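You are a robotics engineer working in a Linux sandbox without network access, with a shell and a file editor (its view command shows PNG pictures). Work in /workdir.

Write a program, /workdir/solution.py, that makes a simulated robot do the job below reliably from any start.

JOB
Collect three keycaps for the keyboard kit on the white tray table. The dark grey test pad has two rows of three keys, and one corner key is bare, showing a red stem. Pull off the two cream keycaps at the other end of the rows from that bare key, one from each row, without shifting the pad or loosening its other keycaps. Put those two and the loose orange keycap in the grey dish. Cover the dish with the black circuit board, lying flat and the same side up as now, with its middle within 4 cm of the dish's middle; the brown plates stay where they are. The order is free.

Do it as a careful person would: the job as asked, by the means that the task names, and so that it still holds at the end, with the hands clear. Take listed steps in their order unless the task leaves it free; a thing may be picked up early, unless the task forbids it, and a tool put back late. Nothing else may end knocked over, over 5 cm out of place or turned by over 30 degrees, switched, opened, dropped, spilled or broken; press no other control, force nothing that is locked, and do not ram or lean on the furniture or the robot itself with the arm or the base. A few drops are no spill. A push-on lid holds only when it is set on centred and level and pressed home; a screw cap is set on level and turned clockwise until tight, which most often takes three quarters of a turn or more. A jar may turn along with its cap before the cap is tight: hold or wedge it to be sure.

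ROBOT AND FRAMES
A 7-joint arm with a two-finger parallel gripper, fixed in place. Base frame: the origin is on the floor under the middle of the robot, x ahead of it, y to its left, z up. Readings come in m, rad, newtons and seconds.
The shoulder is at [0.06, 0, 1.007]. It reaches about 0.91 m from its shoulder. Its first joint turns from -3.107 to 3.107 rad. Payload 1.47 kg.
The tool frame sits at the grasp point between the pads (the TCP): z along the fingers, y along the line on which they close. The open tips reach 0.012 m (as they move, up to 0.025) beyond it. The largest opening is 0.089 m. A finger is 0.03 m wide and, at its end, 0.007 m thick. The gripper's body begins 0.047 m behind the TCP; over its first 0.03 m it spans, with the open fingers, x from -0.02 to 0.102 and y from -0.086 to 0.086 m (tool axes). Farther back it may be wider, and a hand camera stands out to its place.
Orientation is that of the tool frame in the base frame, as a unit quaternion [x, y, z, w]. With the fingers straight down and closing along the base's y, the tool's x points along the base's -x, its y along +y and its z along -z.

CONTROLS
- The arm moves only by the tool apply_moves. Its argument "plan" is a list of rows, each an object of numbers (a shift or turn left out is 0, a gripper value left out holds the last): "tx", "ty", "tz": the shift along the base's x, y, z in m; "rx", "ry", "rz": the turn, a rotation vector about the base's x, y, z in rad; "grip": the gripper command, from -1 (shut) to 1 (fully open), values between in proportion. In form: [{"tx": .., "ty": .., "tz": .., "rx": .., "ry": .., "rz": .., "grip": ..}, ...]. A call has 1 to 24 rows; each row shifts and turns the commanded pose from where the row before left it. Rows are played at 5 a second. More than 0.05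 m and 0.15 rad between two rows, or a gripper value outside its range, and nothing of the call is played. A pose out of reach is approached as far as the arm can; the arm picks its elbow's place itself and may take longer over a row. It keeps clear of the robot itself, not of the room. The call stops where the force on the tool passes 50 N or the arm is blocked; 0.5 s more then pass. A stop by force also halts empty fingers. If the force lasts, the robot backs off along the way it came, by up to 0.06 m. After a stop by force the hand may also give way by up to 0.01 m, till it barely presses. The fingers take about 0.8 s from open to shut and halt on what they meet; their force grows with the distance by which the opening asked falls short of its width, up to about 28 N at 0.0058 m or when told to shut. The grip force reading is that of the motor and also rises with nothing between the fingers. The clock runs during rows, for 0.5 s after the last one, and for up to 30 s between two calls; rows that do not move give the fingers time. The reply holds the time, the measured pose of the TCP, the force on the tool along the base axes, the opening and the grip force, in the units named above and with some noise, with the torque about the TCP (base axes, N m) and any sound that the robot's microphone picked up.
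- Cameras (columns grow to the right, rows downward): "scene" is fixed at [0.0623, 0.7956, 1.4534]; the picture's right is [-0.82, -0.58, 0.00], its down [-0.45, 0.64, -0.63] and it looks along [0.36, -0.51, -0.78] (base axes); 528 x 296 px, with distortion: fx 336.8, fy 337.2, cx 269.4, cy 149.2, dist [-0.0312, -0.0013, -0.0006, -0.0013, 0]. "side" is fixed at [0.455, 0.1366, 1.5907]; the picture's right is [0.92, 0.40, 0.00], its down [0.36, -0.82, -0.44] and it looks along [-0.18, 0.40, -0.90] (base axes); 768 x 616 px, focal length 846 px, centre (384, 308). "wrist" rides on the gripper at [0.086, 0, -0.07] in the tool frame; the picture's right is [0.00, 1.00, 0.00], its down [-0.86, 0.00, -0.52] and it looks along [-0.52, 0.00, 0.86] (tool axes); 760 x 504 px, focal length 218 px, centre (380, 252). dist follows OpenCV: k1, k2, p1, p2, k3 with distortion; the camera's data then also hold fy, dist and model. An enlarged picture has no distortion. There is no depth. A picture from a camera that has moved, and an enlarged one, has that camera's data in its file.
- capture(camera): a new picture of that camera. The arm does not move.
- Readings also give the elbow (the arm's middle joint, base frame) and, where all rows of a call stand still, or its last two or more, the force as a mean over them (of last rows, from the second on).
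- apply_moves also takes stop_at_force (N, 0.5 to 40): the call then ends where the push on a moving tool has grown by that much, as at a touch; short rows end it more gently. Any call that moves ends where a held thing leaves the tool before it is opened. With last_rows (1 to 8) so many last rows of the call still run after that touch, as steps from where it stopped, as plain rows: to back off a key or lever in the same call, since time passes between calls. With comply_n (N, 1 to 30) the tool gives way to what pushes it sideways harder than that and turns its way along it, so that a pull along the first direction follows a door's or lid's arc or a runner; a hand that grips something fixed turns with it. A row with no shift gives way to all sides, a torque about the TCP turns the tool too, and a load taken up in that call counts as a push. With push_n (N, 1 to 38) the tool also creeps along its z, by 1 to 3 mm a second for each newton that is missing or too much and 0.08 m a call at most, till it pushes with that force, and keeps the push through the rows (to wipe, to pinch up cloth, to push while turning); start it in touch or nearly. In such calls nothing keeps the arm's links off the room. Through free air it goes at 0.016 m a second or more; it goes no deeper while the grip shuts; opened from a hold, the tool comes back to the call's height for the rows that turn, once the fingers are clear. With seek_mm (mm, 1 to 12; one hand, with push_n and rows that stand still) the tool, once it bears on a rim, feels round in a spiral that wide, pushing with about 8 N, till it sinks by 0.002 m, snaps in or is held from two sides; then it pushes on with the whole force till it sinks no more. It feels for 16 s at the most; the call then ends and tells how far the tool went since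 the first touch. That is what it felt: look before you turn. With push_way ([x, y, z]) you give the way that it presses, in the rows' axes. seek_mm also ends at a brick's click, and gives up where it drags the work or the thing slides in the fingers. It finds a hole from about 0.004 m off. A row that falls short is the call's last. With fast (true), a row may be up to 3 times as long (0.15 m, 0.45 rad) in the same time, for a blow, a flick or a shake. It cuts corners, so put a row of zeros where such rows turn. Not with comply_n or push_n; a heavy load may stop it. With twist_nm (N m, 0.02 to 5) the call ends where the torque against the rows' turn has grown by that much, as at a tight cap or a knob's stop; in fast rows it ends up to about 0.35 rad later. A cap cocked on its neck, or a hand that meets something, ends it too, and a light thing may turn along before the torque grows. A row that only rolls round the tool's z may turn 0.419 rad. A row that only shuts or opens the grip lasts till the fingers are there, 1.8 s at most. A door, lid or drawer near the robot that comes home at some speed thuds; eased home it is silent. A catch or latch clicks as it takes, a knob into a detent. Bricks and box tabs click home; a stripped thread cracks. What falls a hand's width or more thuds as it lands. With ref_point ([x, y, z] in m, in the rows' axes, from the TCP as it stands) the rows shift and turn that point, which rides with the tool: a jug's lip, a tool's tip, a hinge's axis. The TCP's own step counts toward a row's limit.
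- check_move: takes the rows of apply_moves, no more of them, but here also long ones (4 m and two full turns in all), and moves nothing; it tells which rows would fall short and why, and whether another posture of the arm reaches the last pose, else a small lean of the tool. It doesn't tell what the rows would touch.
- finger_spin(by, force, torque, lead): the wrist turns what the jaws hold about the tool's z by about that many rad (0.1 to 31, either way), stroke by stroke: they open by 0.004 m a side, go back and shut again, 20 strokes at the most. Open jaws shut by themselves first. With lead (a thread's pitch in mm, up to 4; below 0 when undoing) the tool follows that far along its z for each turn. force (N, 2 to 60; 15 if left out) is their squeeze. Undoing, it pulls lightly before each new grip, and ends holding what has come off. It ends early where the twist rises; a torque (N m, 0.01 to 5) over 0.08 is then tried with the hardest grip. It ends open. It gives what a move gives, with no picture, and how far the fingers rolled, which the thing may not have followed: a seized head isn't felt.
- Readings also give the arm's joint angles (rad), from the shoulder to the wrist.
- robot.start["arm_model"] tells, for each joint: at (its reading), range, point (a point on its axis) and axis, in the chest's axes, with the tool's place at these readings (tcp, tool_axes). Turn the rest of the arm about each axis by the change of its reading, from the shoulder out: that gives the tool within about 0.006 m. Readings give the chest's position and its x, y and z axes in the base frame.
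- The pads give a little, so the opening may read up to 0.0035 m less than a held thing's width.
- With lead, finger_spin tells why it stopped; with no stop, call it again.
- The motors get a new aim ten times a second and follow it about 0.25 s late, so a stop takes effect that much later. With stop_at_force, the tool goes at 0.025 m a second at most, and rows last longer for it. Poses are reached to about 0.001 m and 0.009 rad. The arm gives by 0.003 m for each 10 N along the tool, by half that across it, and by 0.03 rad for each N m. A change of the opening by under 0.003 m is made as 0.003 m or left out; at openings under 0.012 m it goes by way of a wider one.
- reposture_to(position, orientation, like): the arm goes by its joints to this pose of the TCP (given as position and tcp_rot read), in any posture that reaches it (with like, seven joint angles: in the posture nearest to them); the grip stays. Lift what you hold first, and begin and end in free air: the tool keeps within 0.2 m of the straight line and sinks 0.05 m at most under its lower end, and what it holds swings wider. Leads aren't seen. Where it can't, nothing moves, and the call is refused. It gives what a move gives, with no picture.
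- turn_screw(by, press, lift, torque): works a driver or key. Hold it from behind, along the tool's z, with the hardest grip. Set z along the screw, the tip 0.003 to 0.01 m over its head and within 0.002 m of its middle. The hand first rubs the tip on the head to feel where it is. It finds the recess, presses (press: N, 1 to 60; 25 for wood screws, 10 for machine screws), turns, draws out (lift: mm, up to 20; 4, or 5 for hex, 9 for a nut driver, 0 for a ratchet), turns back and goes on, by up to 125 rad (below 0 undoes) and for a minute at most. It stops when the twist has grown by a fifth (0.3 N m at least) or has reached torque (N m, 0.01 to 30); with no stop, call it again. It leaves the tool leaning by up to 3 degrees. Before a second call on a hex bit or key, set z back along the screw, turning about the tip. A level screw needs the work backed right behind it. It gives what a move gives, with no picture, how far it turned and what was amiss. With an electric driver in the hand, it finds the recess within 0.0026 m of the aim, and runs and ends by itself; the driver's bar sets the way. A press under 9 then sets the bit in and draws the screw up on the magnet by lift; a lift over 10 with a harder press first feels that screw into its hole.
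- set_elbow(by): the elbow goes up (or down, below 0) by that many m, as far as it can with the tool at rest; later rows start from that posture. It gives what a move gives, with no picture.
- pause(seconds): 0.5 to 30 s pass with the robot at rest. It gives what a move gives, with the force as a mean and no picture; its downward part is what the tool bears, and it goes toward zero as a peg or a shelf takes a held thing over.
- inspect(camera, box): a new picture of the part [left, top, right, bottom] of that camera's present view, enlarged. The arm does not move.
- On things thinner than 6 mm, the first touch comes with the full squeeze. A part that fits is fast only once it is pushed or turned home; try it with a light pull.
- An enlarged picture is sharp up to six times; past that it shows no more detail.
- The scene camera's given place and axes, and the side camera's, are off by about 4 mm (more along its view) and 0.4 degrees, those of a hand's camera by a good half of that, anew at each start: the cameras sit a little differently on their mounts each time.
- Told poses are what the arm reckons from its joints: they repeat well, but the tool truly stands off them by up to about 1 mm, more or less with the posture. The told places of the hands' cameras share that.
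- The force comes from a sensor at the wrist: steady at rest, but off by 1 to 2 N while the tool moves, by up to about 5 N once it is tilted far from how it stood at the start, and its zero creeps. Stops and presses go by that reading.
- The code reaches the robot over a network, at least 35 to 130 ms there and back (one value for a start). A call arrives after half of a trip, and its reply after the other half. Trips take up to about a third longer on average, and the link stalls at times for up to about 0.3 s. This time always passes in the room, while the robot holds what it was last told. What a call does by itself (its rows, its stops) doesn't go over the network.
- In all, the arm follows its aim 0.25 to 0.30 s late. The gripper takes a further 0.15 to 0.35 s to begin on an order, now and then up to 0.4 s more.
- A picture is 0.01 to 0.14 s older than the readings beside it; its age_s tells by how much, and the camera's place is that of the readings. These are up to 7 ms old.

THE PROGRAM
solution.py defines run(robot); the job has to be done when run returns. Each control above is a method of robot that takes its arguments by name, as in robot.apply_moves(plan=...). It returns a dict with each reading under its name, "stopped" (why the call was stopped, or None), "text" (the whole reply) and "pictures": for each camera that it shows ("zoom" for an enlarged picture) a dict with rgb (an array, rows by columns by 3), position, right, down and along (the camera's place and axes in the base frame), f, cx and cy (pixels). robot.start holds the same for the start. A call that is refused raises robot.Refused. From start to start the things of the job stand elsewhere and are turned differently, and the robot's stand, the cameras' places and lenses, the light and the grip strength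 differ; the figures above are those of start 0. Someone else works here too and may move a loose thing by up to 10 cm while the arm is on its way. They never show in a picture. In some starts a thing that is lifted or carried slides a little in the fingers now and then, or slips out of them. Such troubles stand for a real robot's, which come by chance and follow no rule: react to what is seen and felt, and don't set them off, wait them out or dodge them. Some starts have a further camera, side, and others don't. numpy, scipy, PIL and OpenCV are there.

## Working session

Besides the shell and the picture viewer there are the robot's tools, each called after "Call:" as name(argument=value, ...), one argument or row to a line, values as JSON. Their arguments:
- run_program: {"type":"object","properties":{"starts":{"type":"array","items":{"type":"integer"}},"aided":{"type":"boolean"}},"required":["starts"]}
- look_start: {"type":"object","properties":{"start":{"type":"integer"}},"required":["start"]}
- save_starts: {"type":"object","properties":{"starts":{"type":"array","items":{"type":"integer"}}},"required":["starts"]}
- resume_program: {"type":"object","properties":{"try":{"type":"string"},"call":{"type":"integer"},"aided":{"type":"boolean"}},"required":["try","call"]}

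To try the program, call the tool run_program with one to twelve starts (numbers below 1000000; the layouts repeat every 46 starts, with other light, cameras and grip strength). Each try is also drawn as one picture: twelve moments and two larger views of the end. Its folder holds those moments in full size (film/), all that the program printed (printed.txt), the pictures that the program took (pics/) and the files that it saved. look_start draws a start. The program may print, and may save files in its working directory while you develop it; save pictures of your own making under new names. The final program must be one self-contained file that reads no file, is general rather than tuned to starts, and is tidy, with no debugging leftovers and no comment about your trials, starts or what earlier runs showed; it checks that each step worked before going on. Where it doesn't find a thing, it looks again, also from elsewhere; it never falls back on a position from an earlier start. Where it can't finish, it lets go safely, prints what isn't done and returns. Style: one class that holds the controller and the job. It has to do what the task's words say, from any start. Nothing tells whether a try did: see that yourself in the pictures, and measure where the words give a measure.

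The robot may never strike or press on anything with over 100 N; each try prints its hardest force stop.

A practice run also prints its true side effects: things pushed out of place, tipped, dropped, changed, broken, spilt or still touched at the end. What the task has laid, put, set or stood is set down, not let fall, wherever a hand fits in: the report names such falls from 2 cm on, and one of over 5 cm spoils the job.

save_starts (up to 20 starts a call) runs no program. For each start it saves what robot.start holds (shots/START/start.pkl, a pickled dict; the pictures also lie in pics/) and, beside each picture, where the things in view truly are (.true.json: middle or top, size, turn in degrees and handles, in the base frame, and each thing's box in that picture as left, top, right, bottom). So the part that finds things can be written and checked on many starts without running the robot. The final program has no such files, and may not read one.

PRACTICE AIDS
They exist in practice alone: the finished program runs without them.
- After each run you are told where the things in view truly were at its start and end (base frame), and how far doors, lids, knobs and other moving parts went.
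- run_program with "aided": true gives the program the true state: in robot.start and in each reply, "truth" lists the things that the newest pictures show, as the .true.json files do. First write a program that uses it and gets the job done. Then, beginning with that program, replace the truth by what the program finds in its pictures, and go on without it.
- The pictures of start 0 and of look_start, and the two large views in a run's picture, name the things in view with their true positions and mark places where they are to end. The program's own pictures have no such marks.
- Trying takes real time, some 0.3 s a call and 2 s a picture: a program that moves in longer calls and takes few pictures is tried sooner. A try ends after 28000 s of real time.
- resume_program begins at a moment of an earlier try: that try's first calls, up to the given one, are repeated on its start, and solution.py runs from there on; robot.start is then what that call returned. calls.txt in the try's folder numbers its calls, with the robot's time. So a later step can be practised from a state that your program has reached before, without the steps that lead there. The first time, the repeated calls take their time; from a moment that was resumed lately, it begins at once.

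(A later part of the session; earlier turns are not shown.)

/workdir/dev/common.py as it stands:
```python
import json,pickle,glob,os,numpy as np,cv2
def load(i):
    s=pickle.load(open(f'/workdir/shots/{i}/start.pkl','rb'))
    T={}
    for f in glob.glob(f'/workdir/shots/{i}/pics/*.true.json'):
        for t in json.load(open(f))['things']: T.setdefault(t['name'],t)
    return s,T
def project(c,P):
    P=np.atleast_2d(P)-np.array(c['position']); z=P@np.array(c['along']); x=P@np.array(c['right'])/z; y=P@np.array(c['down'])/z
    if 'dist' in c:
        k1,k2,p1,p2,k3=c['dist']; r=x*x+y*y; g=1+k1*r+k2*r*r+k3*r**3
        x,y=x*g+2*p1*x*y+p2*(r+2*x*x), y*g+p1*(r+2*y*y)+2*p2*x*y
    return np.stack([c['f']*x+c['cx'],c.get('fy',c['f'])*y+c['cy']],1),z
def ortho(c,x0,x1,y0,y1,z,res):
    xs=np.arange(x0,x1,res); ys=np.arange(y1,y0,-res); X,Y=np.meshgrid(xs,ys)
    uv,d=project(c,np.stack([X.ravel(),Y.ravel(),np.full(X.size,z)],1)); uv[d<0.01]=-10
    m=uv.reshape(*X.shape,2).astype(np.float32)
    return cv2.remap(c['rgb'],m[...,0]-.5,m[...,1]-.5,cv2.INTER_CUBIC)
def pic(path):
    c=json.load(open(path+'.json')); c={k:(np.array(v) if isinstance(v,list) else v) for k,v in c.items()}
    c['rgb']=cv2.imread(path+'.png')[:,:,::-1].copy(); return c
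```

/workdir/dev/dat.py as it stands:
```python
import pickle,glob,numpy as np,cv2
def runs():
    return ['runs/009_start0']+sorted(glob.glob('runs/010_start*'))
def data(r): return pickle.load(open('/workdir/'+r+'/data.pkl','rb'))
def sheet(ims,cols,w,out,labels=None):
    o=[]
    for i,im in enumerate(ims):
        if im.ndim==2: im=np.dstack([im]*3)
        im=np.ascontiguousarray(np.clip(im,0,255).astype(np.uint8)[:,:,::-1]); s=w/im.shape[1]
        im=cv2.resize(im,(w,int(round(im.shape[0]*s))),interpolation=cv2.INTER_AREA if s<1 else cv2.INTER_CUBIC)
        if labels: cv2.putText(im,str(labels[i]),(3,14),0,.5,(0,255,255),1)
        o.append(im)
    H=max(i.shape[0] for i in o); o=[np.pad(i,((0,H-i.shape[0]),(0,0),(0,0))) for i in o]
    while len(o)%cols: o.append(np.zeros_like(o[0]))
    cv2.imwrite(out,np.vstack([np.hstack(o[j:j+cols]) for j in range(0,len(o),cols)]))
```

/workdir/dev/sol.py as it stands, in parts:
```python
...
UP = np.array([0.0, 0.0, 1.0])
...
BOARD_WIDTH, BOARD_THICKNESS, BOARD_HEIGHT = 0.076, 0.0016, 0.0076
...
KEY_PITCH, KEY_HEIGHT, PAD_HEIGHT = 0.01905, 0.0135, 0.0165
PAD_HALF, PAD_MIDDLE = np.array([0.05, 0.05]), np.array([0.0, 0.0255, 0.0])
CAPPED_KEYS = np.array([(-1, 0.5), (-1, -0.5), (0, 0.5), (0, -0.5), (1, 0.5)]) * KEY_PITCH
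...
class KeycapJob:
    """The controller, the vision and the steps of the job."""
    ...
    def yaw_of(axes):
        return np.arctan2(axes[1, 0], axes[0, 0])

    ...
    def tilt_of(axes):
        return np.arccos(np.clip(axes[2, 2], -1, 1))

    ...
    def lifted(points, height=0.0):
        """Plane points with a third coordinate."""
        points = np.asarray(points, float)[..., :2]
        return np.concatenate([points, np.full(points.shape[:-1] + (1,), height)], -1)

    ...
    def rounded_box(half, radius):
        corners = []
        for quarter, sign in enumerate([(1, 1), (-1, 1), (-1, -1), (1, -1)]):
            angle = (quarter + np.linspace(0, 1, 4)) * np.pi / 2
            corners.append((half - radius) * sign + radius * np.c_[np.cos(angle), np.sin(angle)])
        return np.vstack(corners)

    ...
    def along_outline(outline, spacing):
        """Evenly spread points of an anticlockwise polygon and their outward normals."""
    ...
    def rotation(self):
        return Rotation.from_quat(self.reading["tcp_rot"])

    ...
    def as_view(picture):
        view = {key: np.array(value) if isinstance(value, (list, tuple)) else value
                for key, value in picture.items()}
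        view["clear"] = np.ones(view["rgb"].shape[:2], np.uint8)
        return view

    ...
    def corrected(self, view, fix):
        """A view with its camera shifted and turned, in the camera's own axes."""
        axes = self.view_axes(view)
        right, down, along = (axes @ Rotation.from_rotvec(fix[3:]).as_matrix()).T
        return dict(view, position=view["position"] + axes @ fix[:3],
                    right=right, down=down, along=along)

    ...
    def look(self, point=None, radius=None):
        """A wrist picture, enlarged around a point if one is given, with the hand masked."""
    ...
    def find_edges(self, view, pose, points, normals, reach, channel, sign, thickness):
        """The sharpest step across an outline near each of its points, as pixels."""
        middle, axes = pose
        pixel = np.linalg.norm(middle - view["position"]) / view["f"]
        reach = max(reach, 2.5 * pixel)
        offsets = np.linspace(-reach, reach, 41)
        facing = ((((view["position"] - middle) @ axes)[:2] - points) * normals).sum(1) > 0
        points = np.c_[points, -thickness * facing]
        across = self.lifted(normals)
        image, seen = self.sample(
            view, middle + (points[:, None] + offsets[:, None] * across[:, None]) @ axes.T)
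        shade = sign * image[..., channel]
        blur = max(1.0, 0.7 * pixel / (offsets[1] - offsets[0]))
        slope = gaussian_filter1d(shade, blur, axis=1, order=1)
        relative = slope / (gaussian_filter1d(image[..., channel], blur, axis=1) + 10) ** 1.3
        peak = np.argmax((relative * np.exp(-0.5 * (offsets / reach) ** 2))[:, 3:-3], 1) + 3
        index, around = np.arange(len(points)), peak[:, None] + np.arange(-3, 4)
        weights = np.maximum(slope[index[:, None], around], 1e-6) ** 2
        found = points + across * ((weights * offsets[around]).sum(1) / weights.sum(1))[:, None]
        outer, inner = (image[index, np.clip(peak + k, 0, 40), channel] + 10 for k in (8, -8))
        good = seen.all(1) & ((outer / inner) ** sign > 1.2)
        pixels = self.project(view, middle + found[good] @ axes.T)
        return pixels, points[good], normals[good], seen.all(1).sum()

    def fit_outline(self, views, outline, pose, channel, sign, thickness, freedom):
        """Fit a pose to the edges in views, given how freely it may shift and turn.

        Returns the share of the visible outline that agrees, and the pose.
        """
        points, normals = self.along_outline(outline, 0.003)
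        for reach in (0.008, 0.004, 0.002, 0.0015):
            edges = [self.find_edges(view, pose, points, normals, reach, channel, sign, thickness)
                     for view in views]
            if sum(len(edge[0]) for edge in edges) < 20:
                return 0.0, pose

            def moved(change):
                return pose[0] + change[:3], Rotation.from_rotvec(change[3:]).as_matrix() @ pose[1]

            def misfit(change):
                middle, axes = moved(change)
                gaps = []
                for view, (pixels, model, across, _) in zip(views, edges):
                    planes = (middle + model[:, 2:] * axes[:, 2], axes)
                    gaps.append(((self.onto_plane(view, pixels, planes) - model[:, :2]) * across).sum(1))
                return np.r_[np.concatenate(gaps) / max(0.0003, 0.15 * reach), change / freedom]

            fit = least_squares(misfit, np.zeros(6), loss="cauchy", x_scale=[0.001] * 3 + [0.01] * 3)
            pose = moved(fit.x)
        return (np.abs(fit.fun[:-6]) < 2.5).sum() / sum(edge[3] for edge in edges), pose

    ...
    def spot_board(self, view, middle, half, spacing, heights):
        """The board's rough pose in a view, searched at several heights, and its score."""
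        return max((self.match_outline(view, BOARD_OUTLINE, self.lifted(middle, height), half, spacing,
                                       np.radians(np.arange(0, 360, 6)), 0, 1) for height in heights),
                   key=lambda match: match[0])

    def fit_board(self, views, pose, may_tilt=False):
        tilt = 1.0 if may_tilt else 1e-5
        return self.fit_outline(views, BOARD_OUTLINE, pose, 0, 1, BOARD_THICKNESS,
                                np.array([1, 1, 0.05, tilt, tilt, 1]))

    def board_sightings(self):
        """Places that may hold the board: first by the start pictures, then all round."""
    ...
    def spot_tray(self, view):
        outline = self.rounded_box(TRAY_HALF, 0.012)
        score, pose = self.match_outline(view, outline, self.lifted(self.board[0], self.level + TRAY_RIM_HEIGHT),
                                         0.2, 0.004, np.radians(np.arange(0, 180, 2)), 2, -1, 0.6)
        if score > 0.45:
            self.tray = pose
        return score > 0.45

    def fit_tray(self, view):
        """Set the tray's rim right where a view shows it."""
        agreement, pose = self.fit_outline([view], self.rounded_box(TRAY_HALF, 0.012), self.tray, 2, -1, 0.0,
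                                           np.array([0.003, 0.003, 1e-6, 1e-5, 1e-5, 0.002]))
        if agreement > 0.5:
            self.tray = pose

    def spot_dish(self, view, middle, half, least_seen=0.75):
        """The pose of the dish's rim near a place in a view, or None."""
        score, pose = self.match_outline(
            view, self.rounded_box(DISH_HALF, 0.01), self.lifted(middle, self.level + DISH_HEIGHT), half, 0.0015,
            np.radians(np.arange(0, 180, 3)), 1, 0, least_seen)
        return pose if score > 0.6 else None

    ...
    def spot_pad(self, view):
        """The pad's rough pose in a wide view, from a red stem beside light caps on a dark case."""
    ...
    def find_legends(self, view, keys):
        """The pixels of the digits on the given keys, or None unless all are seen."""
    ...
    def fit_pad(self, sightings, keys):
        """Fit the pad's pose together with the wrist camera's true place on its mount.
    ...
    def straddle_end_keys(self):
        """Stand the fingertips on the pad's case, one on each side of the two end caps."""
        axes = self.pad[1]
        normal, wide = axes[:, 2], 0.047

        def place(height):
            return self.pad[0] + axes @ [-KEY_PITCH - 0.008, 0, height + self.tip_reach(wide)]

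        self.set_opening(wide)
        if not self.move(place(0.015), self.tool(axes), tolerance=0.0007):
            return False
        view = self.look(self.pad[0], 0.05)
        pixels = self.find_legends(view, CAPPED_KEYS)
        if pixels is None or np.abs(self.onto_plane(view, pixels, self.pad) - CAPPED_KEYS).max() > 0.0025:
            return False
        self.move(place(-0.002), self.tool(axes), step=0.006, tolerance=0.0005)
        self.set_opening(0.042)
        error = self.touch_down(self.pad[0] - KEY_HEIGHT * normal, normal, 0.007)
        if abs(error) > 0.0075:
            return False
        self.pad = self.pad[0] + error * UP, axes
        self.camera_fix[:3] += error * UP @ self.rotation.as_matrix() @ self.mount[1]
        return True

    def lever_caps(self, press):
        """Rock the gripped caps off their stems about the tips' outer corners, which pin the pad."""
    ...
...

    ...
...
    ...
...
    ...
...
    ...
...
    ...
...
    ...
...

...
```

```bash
    # ---------------------------------------------------------------- loose caps

    @staticmethod
    def orangeness(image):
        red, green, blue = np.moveaxis(np.log(image + 8), -1, 0)
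        return np.minimum(red - blue, 3.5 * (red - green)) - 2 * np.maximum(red - green - 0.85, 0)

    def pad_case(self):
        return self.pad[0] + self.pad[1] @ (PAD_MIDDLE - KEY_HEIGHT * UP), self.pad[1]

    def floor_at(self, point):
        """The height of whatever a small thing at this place lies on."""
        if self.dish and self.box_distance(point, self.dish, DISH_HALF) < 0:
            return self.level + DISH_FLOOR
        if self.pad and self.box_distance(point, self.pad_case(), PAD_HALF) < 0:
            middle, axes = self.pad_case()
            return middle[2] - (point - middle)[:2] @ axes[:2, 2] / axes[2, 2]
        if self.box_distance(point, self.plates, PLATES_HALF) < -0.004:
            return self.level + BOARD_HEIGHT
        return self.level

    def clearance(self, points, floor, others):
        """The distance of points from everything that stands higher than a floor."""
        things = [(-self.box_distance(points, self.tray, TRAY_HALF - TRAY_RIM_WIDTH), TRAY_RIM_HEIGHT),
                  (self.box_distance(points, self.plates, PLATES_HALF), BOARD_HEIGHT)]
        if self.dish:
            wall = np.maximum(self.box_distance(points, self.dish, DISH_HALF + 0.001),
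                              -self.box_distance(points, self.dish, DISH_HALF - DISH_WALL))
            things.append((wall, DISH_HEIGHT))
        if self.pad:
            things += [(self.box_distance(points, self.pad_case(), PAD_HALF), PAD_HEIGHT),
                       (self.box_distance(points, self.pad, KEY_PITCH * np.array([1.5, 1])), np.inf)]
        things += [(np.linalg.norm(points[..., :2] - other[:2], axis=-1) - 0.012, np.inf) for other in others]
        return np.min([distance for distance, height in things if self.level + height > floor + 0.002], 0)

    def finger_prints(self, opening):
        """Points along the edges of both fingertips, in the frame that tool() takes."""
        return np.array([(x, side * y, 0) for x in np.linspace(-0.5, 0.5, 7) * FINGER_WIDTH for side in (1, -1)
                         for y in (opening / 2, opening / 2 + FINGER_THICKNESS)])

    def spot_orange(self, view):
        """The orange cap's rough place in a wide view, or None."""
        places = self.grid(self.lifted(self.tray[0], self.level + 0.006), 0.25, 0.001)
        image, seen = self.sample(view, places)
        colour = cv2.blur(self.orangeness(image), (7, 7))
        ring = cv2.getStructuringElement(cv2.MORPH_ELLIPSE, (47, 47)).astype(np.float32)
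        ring[7:-7, 7:-7] = 0
        scores = cv2.erode(colour, np.ones((5, 5))) - cv2.filter2D(colour, -1, ring / ring.sum())
        scores *= seen & (self.box_distance(places, self.tray, TRAY_HALF) < -0.01)
        return places[np.unravel_index(np.argmax(scores), scores.shape)] if scores.max() > 0.55 else None

    def fit_cap(self, view, places, blot, floor):
        """Fit a cap's silhouette to a blot. Returns the overlap, the cap's foot and its yaw."""
        spacing, eye = np.linalg.norm(places[0, 1] - places[0, 0]), view["position"]
        corners = np.array([(x * width / 2, y * width / 2, z) for x in (1, -1) for y in (1, -1)
                            for width, z in ((CAP_WIDTH, 0), (CAP_TOP_WIDTH, CAP_HEIGHT))])
        start = self.lifted(places[blot].mean(0), floor)

        def mismatch(guess):
            rays = start + self.lifted(guess) / 1000 + corners @ self.yawed(guess[2] / 10).T - eye
            flat = eye[:2] + rays[:, :2] * (places[0, 0, 2] - eye[2]) / rays[:, 2:]
            hull = cv2.convexHull(np.round((flat - places[0, 0, :2]) / spacing * 16).astype(np.int32))
            shape = cv2.fillConvexPoly(np.zeros(blot.shape, np.uint8), hull, 1, cv2.LINE_8, 4) > 0
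            return 1 - (shape & blot).sum() / (shape | blot).sum()

        guess = min((np.array([0, 0, turn]) for turn in np.arange(0, 15.7, 1.5)), key=mismatch)
        fit = minimize(mismatch, guess, method="Nelder-Mead", options={
            "initial_simplex": guess + 1.5 * np.eye(4, 3, -1), "xatol": 0.05, "fatol": 1e-3})
        return 1 - fit.fun, start + self.lifted(fit.x) / 1000, fit.x[2] / 10

    def measure_orange(self, view, near):
        """The orange cap's foot and yaw in a close view, or None."""
        floor = self.floor_at(near)
        places = self.grid(self.lifted(near, floor + CAP_HEIGHT / 2), 0.035, 0.0003)
        image, seen = self.sample(view, places)
        colour = cv2.GaussianBlur(self.orangeness(image), (0, 0), 1) * seen
        colour *= self.box_distance(places, self.tray, TRAY_HALF) < -0.003
        blots = (colour > max(0.6 * np.percentile(colour, 98) + 0.1, 0.6)).astype(np.uint8)
        blots = cv2.morphologyEx(blots, cv2.MORPH_OPEN, np.ones((5, 5), np.uint8))
        contours = cv2.findContours(blots, cv2.RETR_EXTERNAL, cv2.CHAIN_APPROX_SIMPLE)[0]
        if not contours:
            return None
        blot = cv2.drawContours(np.zeros_like(blots), [max(contours, key=cv2.contourArea)], 0, 1, -1) > 0
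        overlap, foot, yaw = self.fit_cap(view, places, blot, floor)
        return (foot, yaw) if overlap > 0.65 else None

    def plan_grasp(self, foot, yaw, others, failed):
        """The grasp nearest to square and centred that leaves room for the fingers."""
        best = (np.inf,)
        for quarter in range(4):
            effort = 0.3 * self.wrist_turn(foot, yaw + quarter * np.pi / 2)[1]
            for skew in np.radians(np.arange(-45, 46, 5)):
                axes = self.yawed(yaw + quarter * np.pi / 2 + skew)
                opening = CAP_WIDTH * (np.cos(skew) + abs(np.sin(skew))) + 0.008
                for offset in np.arange(-0.01, 0.0101, 0.002):
                    place = foot + offset * axes[:, 0]
                    room = self.clearance(place + self.finger_prints(opening) @ axes.T, foot[2], others).min()
                    cost = (effort + 12 * abs(skew) + 400 * abs(offset) + 5000 * max(0.003 - room, 0)
                            + 100 * max(0.01 - room, 0) + 5000 * max(self.overreach(place + 0.025 * UP), 0))
                    cost += sum(20 for spot, turn in failed if np.linalg.norm(spot - place) < 0.005
                                and abs(self.wrap(turn - self.yaw_of(axes), np.pi)) < 0.3)
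                    if cost < best[0]:
                        best = (cost, place, axes, opening)
        return best[1:]

    def pick_cap(self, near, measure, failed):
        """Pick up the loose cap near a place. Returns whether it hangs in the fingers."""
        view = self.view_from_above(near, 0.07, 0.06)
        self.fit_tray(view)
        cap = measure(view, near)
        for _ in range(3):
            if cap is None:
                return False
            place, axes, opening = self.plan_grasp(*cap, [], failed)
            self.set_opening(0.06)
            if not self.travel(self.lifted(place, self.carry_height() + 0.03), self.tool(axes)):
                failed.append((place, self.yaw_of(axes)))
                return False
            planned, cap = cap, measure(self.look(cap[0], 0.045), cap[0])
            if cap is not None and np.linalg.norm(cap[0] - planned[0]) < 0.004:
                break
        else:
            return False
        failed.append((place, self.yaw_of(axes)))
        place = place + axes[:, 1] * ((cap[0] - planned[0]) @ axes[:, 1])
        self.set_opening(opening)
        self.move(place + (0.022 + self.tip_reach(opening)) * UP, self.tool(axes), step=0.01, tolerance=0.0007)
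        if self.touch_down(place) > 0.004:
            return False
        self.play([self.row(0.0008 * UP)])
        self.set_opening(0)
        if self.opening < 0.007:
            self.set_opening(opening)
            return False
        self.move(self.lifted(self.position, self.carry_height() + self.tip_reach(self.opening)), step=0.008)
        return self.opening > 0.007

    def plan_release(self, opening):
        """The free place in the dish, in its own frame, and the tool's axes for letting go there."""
        middle, frame = self.dish
        others = [middle + frame @ spot for spot in self.in_dish]
        footprint = np.vstack([self.finger_prints(opening), self.finger_prints(0)])
        best = (np.inf,)
        for quarter in range(4):
            axes = frame @ self.yawed(quarter * np.pi / 2)
            effort = self.wrist_turn(middle, self.yaw_of(axes))[1]
            for spot in self.grid(np.zeros(3), 0.036, 0.003).reshape(-1, 3):
                place = middle + frame @ spot
                room = self.clearance(place + footprint @ axes.T, self.level + DISH_FLOOR, others).min()
                cost = (effort + 2000 * max(0.009 - room, 0) + 5000 * max(self.overreach(place + 0.03 * UP), 0)
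                        - (0 if others else 60 * np.linalg.norm(spot)))
                if cost < best[0] and self.box_distance(place, self.dish, DISH_HALF) < -0.015:
                    best = (cost, spot, axes)
        return best[1:]

    def put_in_dish(self):
        """Carry what is held low to the dish and set it down. Returns whether it got there."""
        held, release = self.opening, self.opening + 0.008
        for _ in range(4):
            spot, axes = self.plan_release(release)
            arrived = self.move(self.lifted(self.dish[0] + self.dish[1] @ spot, self.position[2]),
                                self.tool(axes), step=0.02)
            if self.opening < held - 0.004 and self.opening < 0.007 + 0.024 * (held > 0.03):
                return False
            drift = self.track_dish()
            if arrived and drift is not None and drift < 0.006:
                break
        self.touch_down(self.lifted(self.position, self.level + DISH_FLOOR))
        self.set_opening(release)
        self.in_dish += [spot + self.dish[1].T @ axes @ [0.008, side * KEY_PITCH / 2, 0]
                         for side in (1, -1)] if held > 0.03 else [spot]
        self.move(self.position + 0.03 * UP, step=0.01)
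        return True

    # ----------------------------------------------------------------- the board

    def measure_board(self):
        """Measure the board's whole pose from two sides. Returns whether it was seen well."""
        middle, axes = self.board
        axes = self.easiest(middle, self.yawed(self.yaw_of(axes)))
        views = []
        for side in sorted((1, -1), key=lambda side: side * axes[:, 1] @ (middle - self.position)):
            place = middle + 0.02 * axes[:, 0] + side * 0.04 * axes[:, 1] + 0.12 * UP
            self.travel(self.within_reach(place), self.tool(axes))
            views.append(self.look(middle, 0.125))
        score, pose = self.spot_board(views[1], middle, 0.04, 0.002, self.level + np.array([0.005, 0.018]))
        if score < 0.55:
            return False
        for _ in range(3):
            agreement, pose = self.fit_board(views, pose, may_tilt=True)
        if agreement > 0.6:
            self.board = pose
        return agreement > 0.6

    def find_board(self):
        if self.measure_board():
            return True
        for view in self.surveys():
            score, pose = self.spot_board(view, self.tray[0], 0.2, 0.003, self.level + np.array([0.005, 0.018]))
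            if score > 0.65:
                self.board = pose
                if self.measure_board():
                    return True
        return False

    def lift_board(self, along):
        """Pinch the board by its long edges, no deeper than it is thick, and lift it."""
        middle, axes = self.board
        if self.tilt_of(axes) < np.radians(2):
            axes = self.yawed(self.yaw_of(axes))
        normal, spot = axes[:, 2], middle + along * axes[:, 0]
        rotation = self.tool(self.easiest(spot, axes))
        self.set_opening(0.066)
        if not self.travel(spot + (0.025 + self.tip_reach(0.066)) * normal, rotation):
            return False
        agreement, pose = self.fit_board([self.look()], (middle, axes))
        if agreement < 0.6 or np.linalg.norm((pose[0] - middle)[:2]) > 0.004:
            return False
        self.move(spot + (0.008 + self.tip_reach(0.066)) * normal, rotation, step=0.01, tolerance=0.0006)
        rest = self.force()
        error = self.touch_down(spot, normal)
        if abs(error) > 0.0045:
            return False
        spot = spot + error * normal
        self.play([self.row(0.002 * normal)])
        for depth in BOARD_THICKNESS + np.array([0.0003, 0.0009]):
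            self.set_opening(0.084)
            self.move(spot + (self.tip_reach(BOARD_WIDTH) - depth) * normal, rotation, 0.003, 0.0004)
            self.set_opening(BOARD_WIDTH - 0.008)
            if (self.force() - rest) @ normal > 0.6:
                break
        if abs(self.opening - BOARD_WIDTH) > 0.003:
            self.set_opening(FULL_OPENING)
            return False
        self.grasp = (self.rotation.inv().apply(middle + error * normal - self.position),
                      self.rotation.inv().as_matrix() @ axes)
        self.play([self.row(0.002 * normal)] * 3)
        height = self.level + DISH_HEIGHT + 0.006 + self.tip_reach(BOARD_WIDTH)
        self.move(self.lifted(self.position, max(height, self.position[2])), step=0.004)
        self.move(self.lifted(self.position, height), self.tool(self.yawed(self.heading)), step=0.004)
        return abs(self.opening - BOARD_WIDTH) < 0.003

    def held_board(self):
        return self.position + self.rotation.apply(self.grasp[0]), self.rotation.as_matrix() @ self.grasp[1]

    def plan_cover(self, axes):
        """Where to grip a board along its length, where to lay its middle, and how it is turned there."""
        middle, frame = self.dish
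        frame = frame @ self.yawed(np.pi * (frame[:, 0] @ axes[:, 0] < 0))
        height = self.level + DISH_HEIGHT + 0.025
        points = self.lifted(self.along_outline(BOARD_OUTLINE, 0.01)[0])

        def cost(choice):
            along, shift = choice
            place = middle + shift * frame[:, 0]
            room = self.clearance(place + points @ frame.T, self.level + DISH_HEIGHT, []).min()
            return (abs(along - 0.003) + abs(shift) + 10 * max(0.004 - room, 0)
                    + 20 * max(self.overreach(self.lifted(place + along * frame[:, 0], height)), 0))

        grips = np.arange(-0.045, 0.036, 0.004) if self.grasp is None else [-self.grasp[0] @ self.grasp[1][:, 0]]
        along, shift = min(((along, shift) for along in grips for shift in np.arange(-0.021, 0.022, 0.003)), key=cost)
        return along, middle + shift * frame[:, 0], frame

    def lay_board(self):
        """Carry the board just above the rim and set it down on the dish."""
        for _ in range(4):
            along, place, frame = self.plan_cover(self.held_board()[1])
            rotation = Rotation.from_matrix(frame @ self.grasp[1].T)
            self.move(self.lifted(place + along * frame[:, 0], self.position[2]), rotation, step=0.012)
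            if abs(self.opening - BOARD_WIDTH) > 0.003:
                return
            middle, axes = self.held_board()
            drift = self.track_dish(middle + self.lifted(BOARD_OUTLINE * [1.03, 1.06]) @ axes.T)
            if drift is None or drift < 0.008:
                break
        self.touch_down(self.lifted(self.position, self.level + DISH_HEIGHT))
        self.board = self.held_board()
        self.set_opening(FULL_OPENING)
        self.move(self.position + 0.02 * UP, step=0.005)

    def dish_is_covered(self):
        middle, axes = self.board
        return (np.linalg.norm((middle - self.dish[0])[:2]) < 0.032 and self.tilt_of(axes) < np.radians(3)
                and abs(middle[2] - self.dish[0][2] - BOARD_THICKNESS) < 0.004)

    # ------------------------------------------------------------------- the job

    def collect_cream_caps(self):
        for attempt in range(4):
            self.pad = None
            for view in self.surveys():
                self.spot_tray(view)
                self.dish = self.spot_dish(view, self.tray[0], 0.2) or self.dish
                self.pad = self.spot_pad(view)
                if self.pad and self.dish:
                    break
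            else:
                return False
            if not self.measure_pad():
                continue
            if self.pull_end_caps(9 + 3 * attempt):
                self.relevel()
                self.put_in_dish()
            if any(self.bare_stems()):
                break
        return all(self.bare_stems())

    def relevel(self):
        if self.tilt_of(self.pad[1]) < 0.01:
            self.level = self.pad[0][2] - KEY_HEIGHT - PAD_HEIGHT

    def collect_orange_cap(self):
        failed = []
        for attempt in range(5):
            for view in self.surveys():
                self.spot_tray(view)
                self.dish = self.spot_dish(view, self.tray[0], 0.2) or self.dish
                near = self.spot_orange(view)
                if near is not None:
                    break
            else:
                return False
            if self.box_distance(near, self.dish, DISH_HALF) < 0:
                return True
            if self.pick_cap(near, self.measure_orange, failed):
                self.put_in_dish()
        return False

    def cover_dish(self):
        for attempt in range(5):
            self.grasp = None
            if attempt == 0 and self.find_dish() is None:
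                return False
            if not self.find_board():
                return False
            if attempt:
                middle, axes = self.board
                self.track_dish(middle + self.lifted(BOARD_OUTLINE * [1.03, 1.06]) @ axes.T)
                if self.dish_is_covered():
                    return True
            if self.lift_board(self.plan_cover(self.board[1])[0]):
                self.lay_board()
        return False

    def run(self):
        if not self.find_tray():
            print("Not done: the tray was not found.")
            return
        print("cream", self.collect_cream_caps())
        print("orange", self.collect_orange_cap())
        print("cover", self.cover_dish())


def run(robot):
    KeycapJob(robot).run()
E
cat > dev/hook.py <<'E'


# ======================= practice-only logging =======================
import time as _time, traceback as _tb
_LOG = open("log.txt", "w")
def _fmt(v):
    if isinstance(v, dict): return "view" if "rgb" in v else str(list(v))
    if isinstance(v, Rotation): return "R(%.0f,tilt %.1f)" % (np.degrees(KeycapJob.yaw_of((v*FINGERS_DOWN.inv()).as_matrix())), np.degrees(KeycapJob.tilt_of((v*FINGERS_DOWN.inv()).as_matrix())))
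    if isinstance(v, np.ndarray):
        if v.shape == (3, 3): return "A(%.1f,tilt %.1f)" % (np.degrees(KeycapJob.yaw_of(v)), np.degrees(KeycapJob.tilt_of(v)))
        return str(np.round(v, 4).tolist()) if v.size < 8 else "arr%s" % (v.shape,)
    if isinstance(v, (tuple, list)): return "(" + ",".join(_fmt(x) for x in v[:8]) + ")"
    if isinstance(v, (float, np.floating)): return "%.4f" % v
    return str(v)[:40]
class _Spy:
    WATCH = ("orange keycap", "grey test dish", "black circuit board", "six-key test pad", "keycap one", "keycap four", "keycap two", "keycap five", "brown stepped plate")
    def __init__(s, robot): s._r = robot; s.start = robot.start; s.Refused = robot.Refused; s.n = 0; s.T = {}; s.see(robot.start)
    def see(s, o):
        for t in o.get("truth", []) or []:
            if t["name"] in s.WATCH and "centre" in t:
                v = (t["centre"], t.get("yaw"), t.get("tilt")); old = s.T.get(t["name"])
                if old is None or np.abs(np.subtract(old[0], v[0])).max() > 0.0011 or abs((old[2] or 0)-(v[2] or 0)) > 1:
                    print("      TRUTH", t["name"], v, file=_LOG); s.T[t["name"]] = v
    def __getattr__(s, name):
        f = getattr(s._r, name)
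        def call(**kw):
            o = f(**kw); s.n += 1
            if "position" in o:
                print("    #%d %s%s t%.0f p%s F%s M%s w%.4f g%.0f j7 %.2f%s%s" % (s.n, name[:5], len(kw.get("plan", [])) or "", o["clock"], o["position"], o.get("mean force", o["ft_force"]), o["wrist_torque"], o["gripper_width"], o["gripper_force"], o["joint angles"][6],
                      " STOP " + o["stopped"][:60] if o["stopped"] else "", "".join(" SOUND %s" % v for k, v in o.items() if "sound" in k or "heard" in k)), file=_LOG, flush=True)
            else: print("    #%d %s %s" % (s.n, name, kw), file=_LOG, flush=True)
            s.see(o); return o
        return call
def _trace(name):
    f = getattr(KeycapJob, name)
    def g(self, *a, **k):
        r = f(self, *a, **k); print("%s -> %s" % (name, _fmt(r)), file=_LOG, flush=True); return r
    setattr(KeycapJob, name, g)
for _n in """match_outline fit_outline spot_pad fit_pad measure_pad bare_stems straddle_end_keys lever_caps pull_end_caps spot_orange fit_cap plan_grasp pick_cap plan_release
 put_in_dish track_dish touch_down measure_board lift_board plan_cover lay_board dish_is_covered find_tray dish_contents spot_cream""".split():
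    if hasattr(KeycapJob, _n): _trace(_n)
def run(robot):
    job = KeycapJob(_Spy(robot))
    try: globals().get("_main", KeycapJob.run)(job)
    except Exception: _tb.print_exc(); print(_tb.format_exc()[-900:])
    print("t=%.0f calls=%d level=%s" % (job.reading["clock"], job.robot.n, job.level))
E
cat dev/sol2.py >> dev/sol.py; rm dev/sol2.py
cat > dev/build.sh <<'E'
#!/bin/sh
# usage: build.sh [extra.py]  -> solution.py with logging
cd /workdir; cat dev/sol.py dev/hook.py $1 > solution.py; python3 -m py_compile solution.py && echo built
E
chmod +x dev/build.sh; dev/build.sh; grep -n "sound\|microphone" -i runs/007_start2/printed.txt | head -3
```

```text
built
```

Call:
run_program(
  starts=[2],
  aided=true,
)

```text
start 2: the program ran to its end; ended at 4 s after 2 calls; force stops 0; side effects: none; picture: runs/011_start2/film.png
truly, at the start (base frame, m): keycap four middle [0.501, 0.415, 0.765], turned 0.0 degrees; test dish top [0.405, 0.5, 0.744], turned -90.0 degrees; keycap one middle [0.501, 0.434, 0.765], turned 0.0 degrees; orange keycap middle [0.409, 0.385, 0.744], turned -156.0 degrees; black circuit board middle [0.287, 0.518, 0.747], turned -90.0 degrees; grey test dish middle [0.405, 0.5, 0.749], turned -90.0 degrees; six-key test pad middle [0.52, 0.45, 0.751], turned 0.0 degrees; keycap five middle [0.52, 0.415, 0.765], turned 0.0 degrees; keycap two middle [0.52, 0.434, 0.765], turned 0.0 degrees; test key six middle [0.539, 0.415, 0.762], slid to -0.0 (shut 0.0, open 0.004); keycap three middle [0.539, 0.434, 0.765], turned 0.0 degrees; brown stepped plate middle [0.286, 0.516, 0.744], turned -90.0 degrees; brown stepped plate middle [0.286, 0.516, 0.741], turned -90.0 degrees; six-key test pad cord middle [0.53,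 0.535, 0.766]; six-key test pad plug middle [0.52, 0.6, 0.761], turned 0.0 degrees; flat pin box middle [0.656, 0.418, 0.703], turned -110.0 degrees
truly, at the end (base frame, m): keycap four middle [0.501, 0.415, 0.765], turned 0.0 degrees; test dish top [0.405, 0.5, 0.744], turned -90.0 degrees; keycap one middle [0.501, 0.434, 0.765], turned 0.0 degrees; orange keycap middle [0.409, 0.385, 0.744], turned -156.0 degrees; black circuit board middle [0.287, 0.518, 0.747], turned -90.0 degrees; grey test dish middle [0.405, 0.5, 0.749], turned -90.0 degrees; six-key test pad middle [0.52, 0.45, 0.751], turned 0.0 degrees; brown stepped plate middle [0.286, 0.516, 0.744], turned -90.0 degrees; brown stepped plate middle [0.286, 0.516, 0.741], turned -90.0 degrees; narrow red and cream diode strip middle [0.284, 0.655, 0.742], turned -177.0 degrees; audio jack middle [0.243, 0.657, 0.743], turned -97.0 degrees; reset switch middle [0.235, 0.665, 0.743], turned -114.0 degrees; wide clear parts bag middle [0.286, 0.683, 0.743]; brass standoff middle [0.242, 0.679, 0.742], turned -85.0 degrees; short light strip middle [0.232, 0.682, 0.741], turned -89.0 degrees; square grey pouch middle [0.29, 0.698, 0.746], turned -84.0 degrees
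truly, parts that move: test key six slides from 0 (shut) to 4 (open) mm: -0 at the start, -0 to -0 on the way, -0 at the end
ipy/optimize/_lsq/least_squares.py", line 926, in least_squares
    vector_fun = VectorFunction(
        fun_wrapped,
    ...<6 lines>...
        workers=workers
    )
    self._update_fun()
    ~~~~~~~~~~~~~~~~^^
    self.f = self.fun_wrapped(xp_copy(self.x))
             ~~~~~~~~~~~~~~~~^^^^^^^^^^^^^^^^^
    return np.atleast_1d(self.fun(x))
                         ~~~~~~~~^^^
    return self.f(x, *self.args, **self.kwargs)
           ~~~~~~^^^^^^^^^^^^^^^^^^^^^^^^^^^^^^
  File "solution.py", line 414, in misfit
    gaps.append(((self.onto_plane(view, pixels, planes) - model[:, :2]) * across).sum(1))
                  ~~~~~~~~~~~~~~~^^^^^^^^^^^^^^^^^^^^^^
  File "solution.py", line 267, in onto_plane
    return eye[:2] - rays[..., :2] * eye[2] / rays[..., 2:]
                     ~~~~~~~~~~~~~~^~~~~~~~
ValueError: operands could not be broadcast together with shapes (178,2) (3,) 
    return np.atleast_1d(self.fun(x))
                         ~~~~~~~~^^^
    return self.f(x, *self.args, **self.kwargs)
           ~~~~~~^^^^^^^^^^^^^^^^^^^^^^^^^^^^^^
  File "solution.py", line 414, in misfit
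    gaps.append(((self.onto_plane(view, pixels, planes) - model[:, :2]) * across).sum(1))
                  ~~~~~~~~~~~~~~~^^^^^^^^^^^^^^^^^^^^^^
  File "solution.py", line 267, in onto_plane
    return eye[:2] - rays[..., :2] * eye[2] / rays[..., 2:]
                     ~~~~~~~~~~~~~~^~~~~~~~
ValueError: operands could not be broadcast together with shapes (178,2) (3,) 

t=4 calls=2 level=None
```

```bash
cd /workdir; sed -i 's/return eye\[:2\] - rays\[..., :2\] \* eye\[2\] \/ rays\[..., 2:\]/return eye[..., :2] - rays[..., :2] * eye[..., 2:] \/ rays[..., 2:]/' dev/sol.py
sed -i 's/except Exception: _tb.print_exc(); print(_tb.format_exc()\[-900:\])/except Exception: print("".join(l for l in _tb.format_exc().splitlines(True) if "solution.py" in l or not l.startswith(" ")))/' dev/hook.py
cat > dev/off.py <<'E'
import sys,time,types; sys.path.insert(0,'/workdir/dev')
from dat import *
from common import load,pic
from sol import *
np.set_printoptions(suppress=True,precision=4,linewidth=200)
def job(i=0):
    s,T=load(i); return KeycapJob(types.SimpleNamespace(start=s))
E
python3 - <<'E'
import sys; sys.path.insert(0,'dev')
from off import *
for r in runs()[:4]:
    d=data(r); i=int(r.split('start')[1]); J=job(i); t=time.time()
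    place=next(J.board_sightings()); t1=time.time()-t
    v=J.as_view(d['survey0']); sc,pose=J.spot_board(v,place,0.25,0.004,place[2]+np.arange(-.06,.07,.02)); t2=time.time()-t
    for _ in range(2): ag,pose=J.fit_board([v],pose)
    J.board=J.plates=pose; J.level=pose[0][2]-BOARD_HEIGHT; ok=J.spot_tray(v); tr=J.tray[0].copy(); J.fit_tray(v)
    J.dish=J.spot_dish(v,J.tray[0],0.2); t3=time.time()-t; J.pad=J.spot_pad(v); o=J.spot_orange(v)
    S=[(w,J.find_legends(w,CAPPED_KEYS)) for w in (J.as_view(d['keys%d'%k]) for k in range(4))]
    m,p,ch=J.fit_pad(S,CAPPED_KEYS); J.pad=p
    cap=J.measure_orange(J.corrected(J.as_view(d['orange1']),ch),o); t4=time.time()-t
    g=J.plan_grasp(*cap,[],[]); t5=time.time()-t; rel=J.plan_release(0.043); t6=time.time()-t; J.grasp=None; pc=J.plan_cover(J.board[1])
    print(r,place,'%.2f %.2f'%(sc,ag),J.level,tr,J.tray[0],J.dish[0],m,p[0],cap,'\n   ',g[0],np.degrees(J.yaw_of(g[1])),g[2],rel[0],np.degrees(J.yaw_of(rel[1])),pc[:2],np.round([t1,t2,t3,t4,t5,t6],1))
E
```

```text
runs/009_start0 [0.295  0.515  0.7624] 0.85 0.76 0.7361086696792065 [0.4008 0.6092 0.7511] [0.4008 0.6092 0.7511] [0.4008 0.5072 0.7541] 0.000152362978399997 [0.4788 0.4755 0.7754] (array([0.3521, 0.3733, 0.7361]), np.float64(1.1533429322081967)) 
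    [0.3519 0.3833 0.7361] -88.91831765322728 0.03192066887799229 [-0.012 -0.015  0.   ] -3.000000000000018 (np.float64(0.0030000000000000443), array([0.4008, 0.5072, 0.7541])) [2.3 2.7 4.8 5.9 6.2 6.6]
runs/010_start26 [0.33   0.56   0.7587] 0.86 0.78 0.7367956054058171 [0.4482 0.66   0.7518] [0.4458 0.6582 0.7518] [0.4473 0.6072 0.7548] 0.00012256952611804645 [0.5709 0.4738 0.7713] (array([0.4674, 0.4595, 0.7368]), np.float64(0.8624251129917901)) 
    [0.4674 0.4595 0.7368] -40.58668087947729 0.026 [-0.012  0.015  0.   ] -1.4033418597069752e-14 (np.float64(-0.004999999999999963), array([0.4473, 0.6072, 0.7548])) [2.4 2.8 3.8 4.2 4.3 4.6]
runs/010_start30 [0.3349 0.515  0.736 ] 0.88 0.77 0.7315115387509018 [0.45   0.6089 0.7465] [0.4475 0.6069 0.7465] [0.4595 0.5034 0.7495] 0.00012726366271243491 [0.5705 0.4238 0.7675] (array([0.5007, 0.37  , 0.7315]), np.float64(0.564408794997376)) 
    [0.5003 0.38   0.7315] -87.66175812658591 0.03258845726811989 [ 0.012 -0.015  0.   ] -1.4033418597069752e-14 (np.float64(0.0030000000000000443), array([0.4595, 0.5034, 0.7495])) [2.3 2.7 3.9 4.3 4.4 4.8]
runs/010_start33 [0.1801 0.615  0.763 ] 0.85 0.76 0.7316311541490561 [0.2993 0.7114 0.7466] [0.2958 0.7056 0.7466] [0.3093 0.6036 0.7496] 0.00015599798447352216 [0.4198 0.5249 0.7693] (array([0.3197, 0.5076, 0.7316]), np.float64(0.9908491881605277)) 
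    [0.3197 0.5076 0.7316] -33.228523384437786 0.026 [-0.012 -0.015  0.   ] -1.4033418597069752e-14 (np.float64(0.0030000000000000443), array([0.3093, 0.6036, 0.7496])) [2.2 2.6 3.5 3.9 4.1 4.4]
```

```bash
cd /workdir; python3 - <<'E'
s=open('dev/sol.py').read()
s=s.replace("""        points, normals = self.along_outline(outline, 0.003)
        for reach in (0.008, 0.004, 0.002, 0.0015):
""","""        points, normals = self.along_outline(outline, 0.003)
        pixel = np.linalg.norm(pose[0] - views[0]["position"]) / views[0]["f"]
        for reach in np.maximum([0.008, 0.004, 0.002, 0.002], 2.5 * pixel):
""")
s=s.replace("""        reach = max(reach, 2.5 * pixel)
        offsets""","""        offsets""")
s=s.replace("np.concatenate(gaps) / max(0.0003, 0.15 * reach)","np.concatenate(gaps) / (0.15 * reach)")
s=s.replace("""            for _ in range(2):
                agreement, pose = self.fit_board([view], pose)
""","""            close = self.look(pose[0], 0.13)
            for _ in range(2):
                agreement, pose = self.fit_board([close], pose)
""")
s=s.replace("""    def relevel(self):
        if self.tilt_of(self.pad[1]) < 0.01:
            self.level = self.pad[0][2] - KEY_HEIGHT - PAD_HEIGHT

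""","")
s=s.replace("                self.relevel()\n","")
s=s.replace("""        self.camera_fix[:3] += error * UP @ self.rotation.as_matrix() @ self.mount[1]
""","""        self.camera_fix[:3] += error * UP @ self.rotation.as_matrix() @ self.mount[1]
        corners = self.pad_case()[0] + self.lifted(self.rounded_box(PAD_HALF, 0.004), -PAD_HEIGHT) @ axes.T
        self.level = corners[:, 2].min()
""")
open('dev/sol.py','w').write(s)
E
dev/build.sh
```

```text
built
```

Call:
run_program(
  starts=[2],
  aided=true,
)

```text
start 2: the program ran to its end; ended at 391 s after 308 calls; force stops 0; side effects: key pad plug tipped; test dish was pushed out of place; key pad was pushed out of place; key pad was to be left alone; picture: runs/012_start2/film.png
truly, at the start (base frame, m): keycap four middle [0.501, 0.415, 0.765], turned 0.0 degrees; test dish top [0.405, 0.5, 0.744], turned -90.0 degrees; keycap one middle [0.501, 0.434, 0.765], turned 0.0 degrees; orange keycap middle [0.409, 0.385, 0.744], turned -156.0 degrees; black circuit board middle [0.287, 0.518, 0.747], turned -90.0 degrees; grey test dish middle [0.405, 0.5, 0.749], turned -90.0 degrees; six-key test pad middle [0.52, 0.45, 0.751], turned 0.0 degrees; keycap five middle [0.52, 0.415, 0.765], turned 0.0 degrees; keycap two middle [0.52, 0.434, 0.765], turned 0.0 degrees; test key six middle [0.539, 0.415, 0.762], slid to -0.0 (shut 0.0, open 0.004); keycap three middle [0.539, 0.434, 0.765], turned 0.0 degrees; brown stepped plate middle [0.286, 0.516, 0.744], turned -90.0 degrees; brown stepped plate middle [0.286, 0.516, 0.741], turned -90.0 degrees; six-key test pad cord middle [0.53, 0.535, 0.766]; six-key test pad plug middle [0.52, 0.6, 0.761], turned 0.0 degrees;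 flat pin box middle [0.656, 0.418, 0.703], turned -110.0 degrees
truly, at the end (base frame, m): keycap four middle [0.523, 0.551, 0.782], turned 1.0 degrees; test dish top [0.463, 0.591, 0.744], turned -89.0 degrees; keycap one middle [0.523, 0.57, 0.782], turned 1.0 degrees; orange keycap middle [0.409, 0.385, 0.744], turned -156.0 degrees; black circuit board middle [0.256, 0.52, 0.747], turned -88.0 degrees; grey test dish middle [0.463, 0.591, 0.749], turned -89.0 degrees; six-key test pad middle [0.537, 0.587, 0.763], turned 1.0 degrees; brown stepped plate middle [0.28, 0.518, 0.744], turned -89.0 degrees; brown stepped plate middle [0.28, 0.518, 0.741], turned -89.0 degrees; audio jack middle [0.243, 0.655, 0.743], turned -92.0 degrees; narrow red and cream diode strip middle [0.281, 0.656, 0.742], turned -170.0 degrees; reset switch middle [0.234, 0.662, 0.743], turned -112.0 degrees; brass standoff middle [0.241, 0.677, 0.742], turned -82.0 degrees; wide clear parts bag middle [0.284, 0.684, 0.744]; 12-way socket strip middle [0.233, 0.684, 0.742], turned -85.0 degrees; 12-way socket strip middle [0.246, 0.69, 0.742], turned -79.0 degrees
truly, parts that move: test key six slides from 0 (shut) to 4 (open) mm: -0 at the start, -0 to -0 on the way, -0 at the end
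cream False
orange False
cover False
t=391 calls=308 level=0.7398855961227779
```

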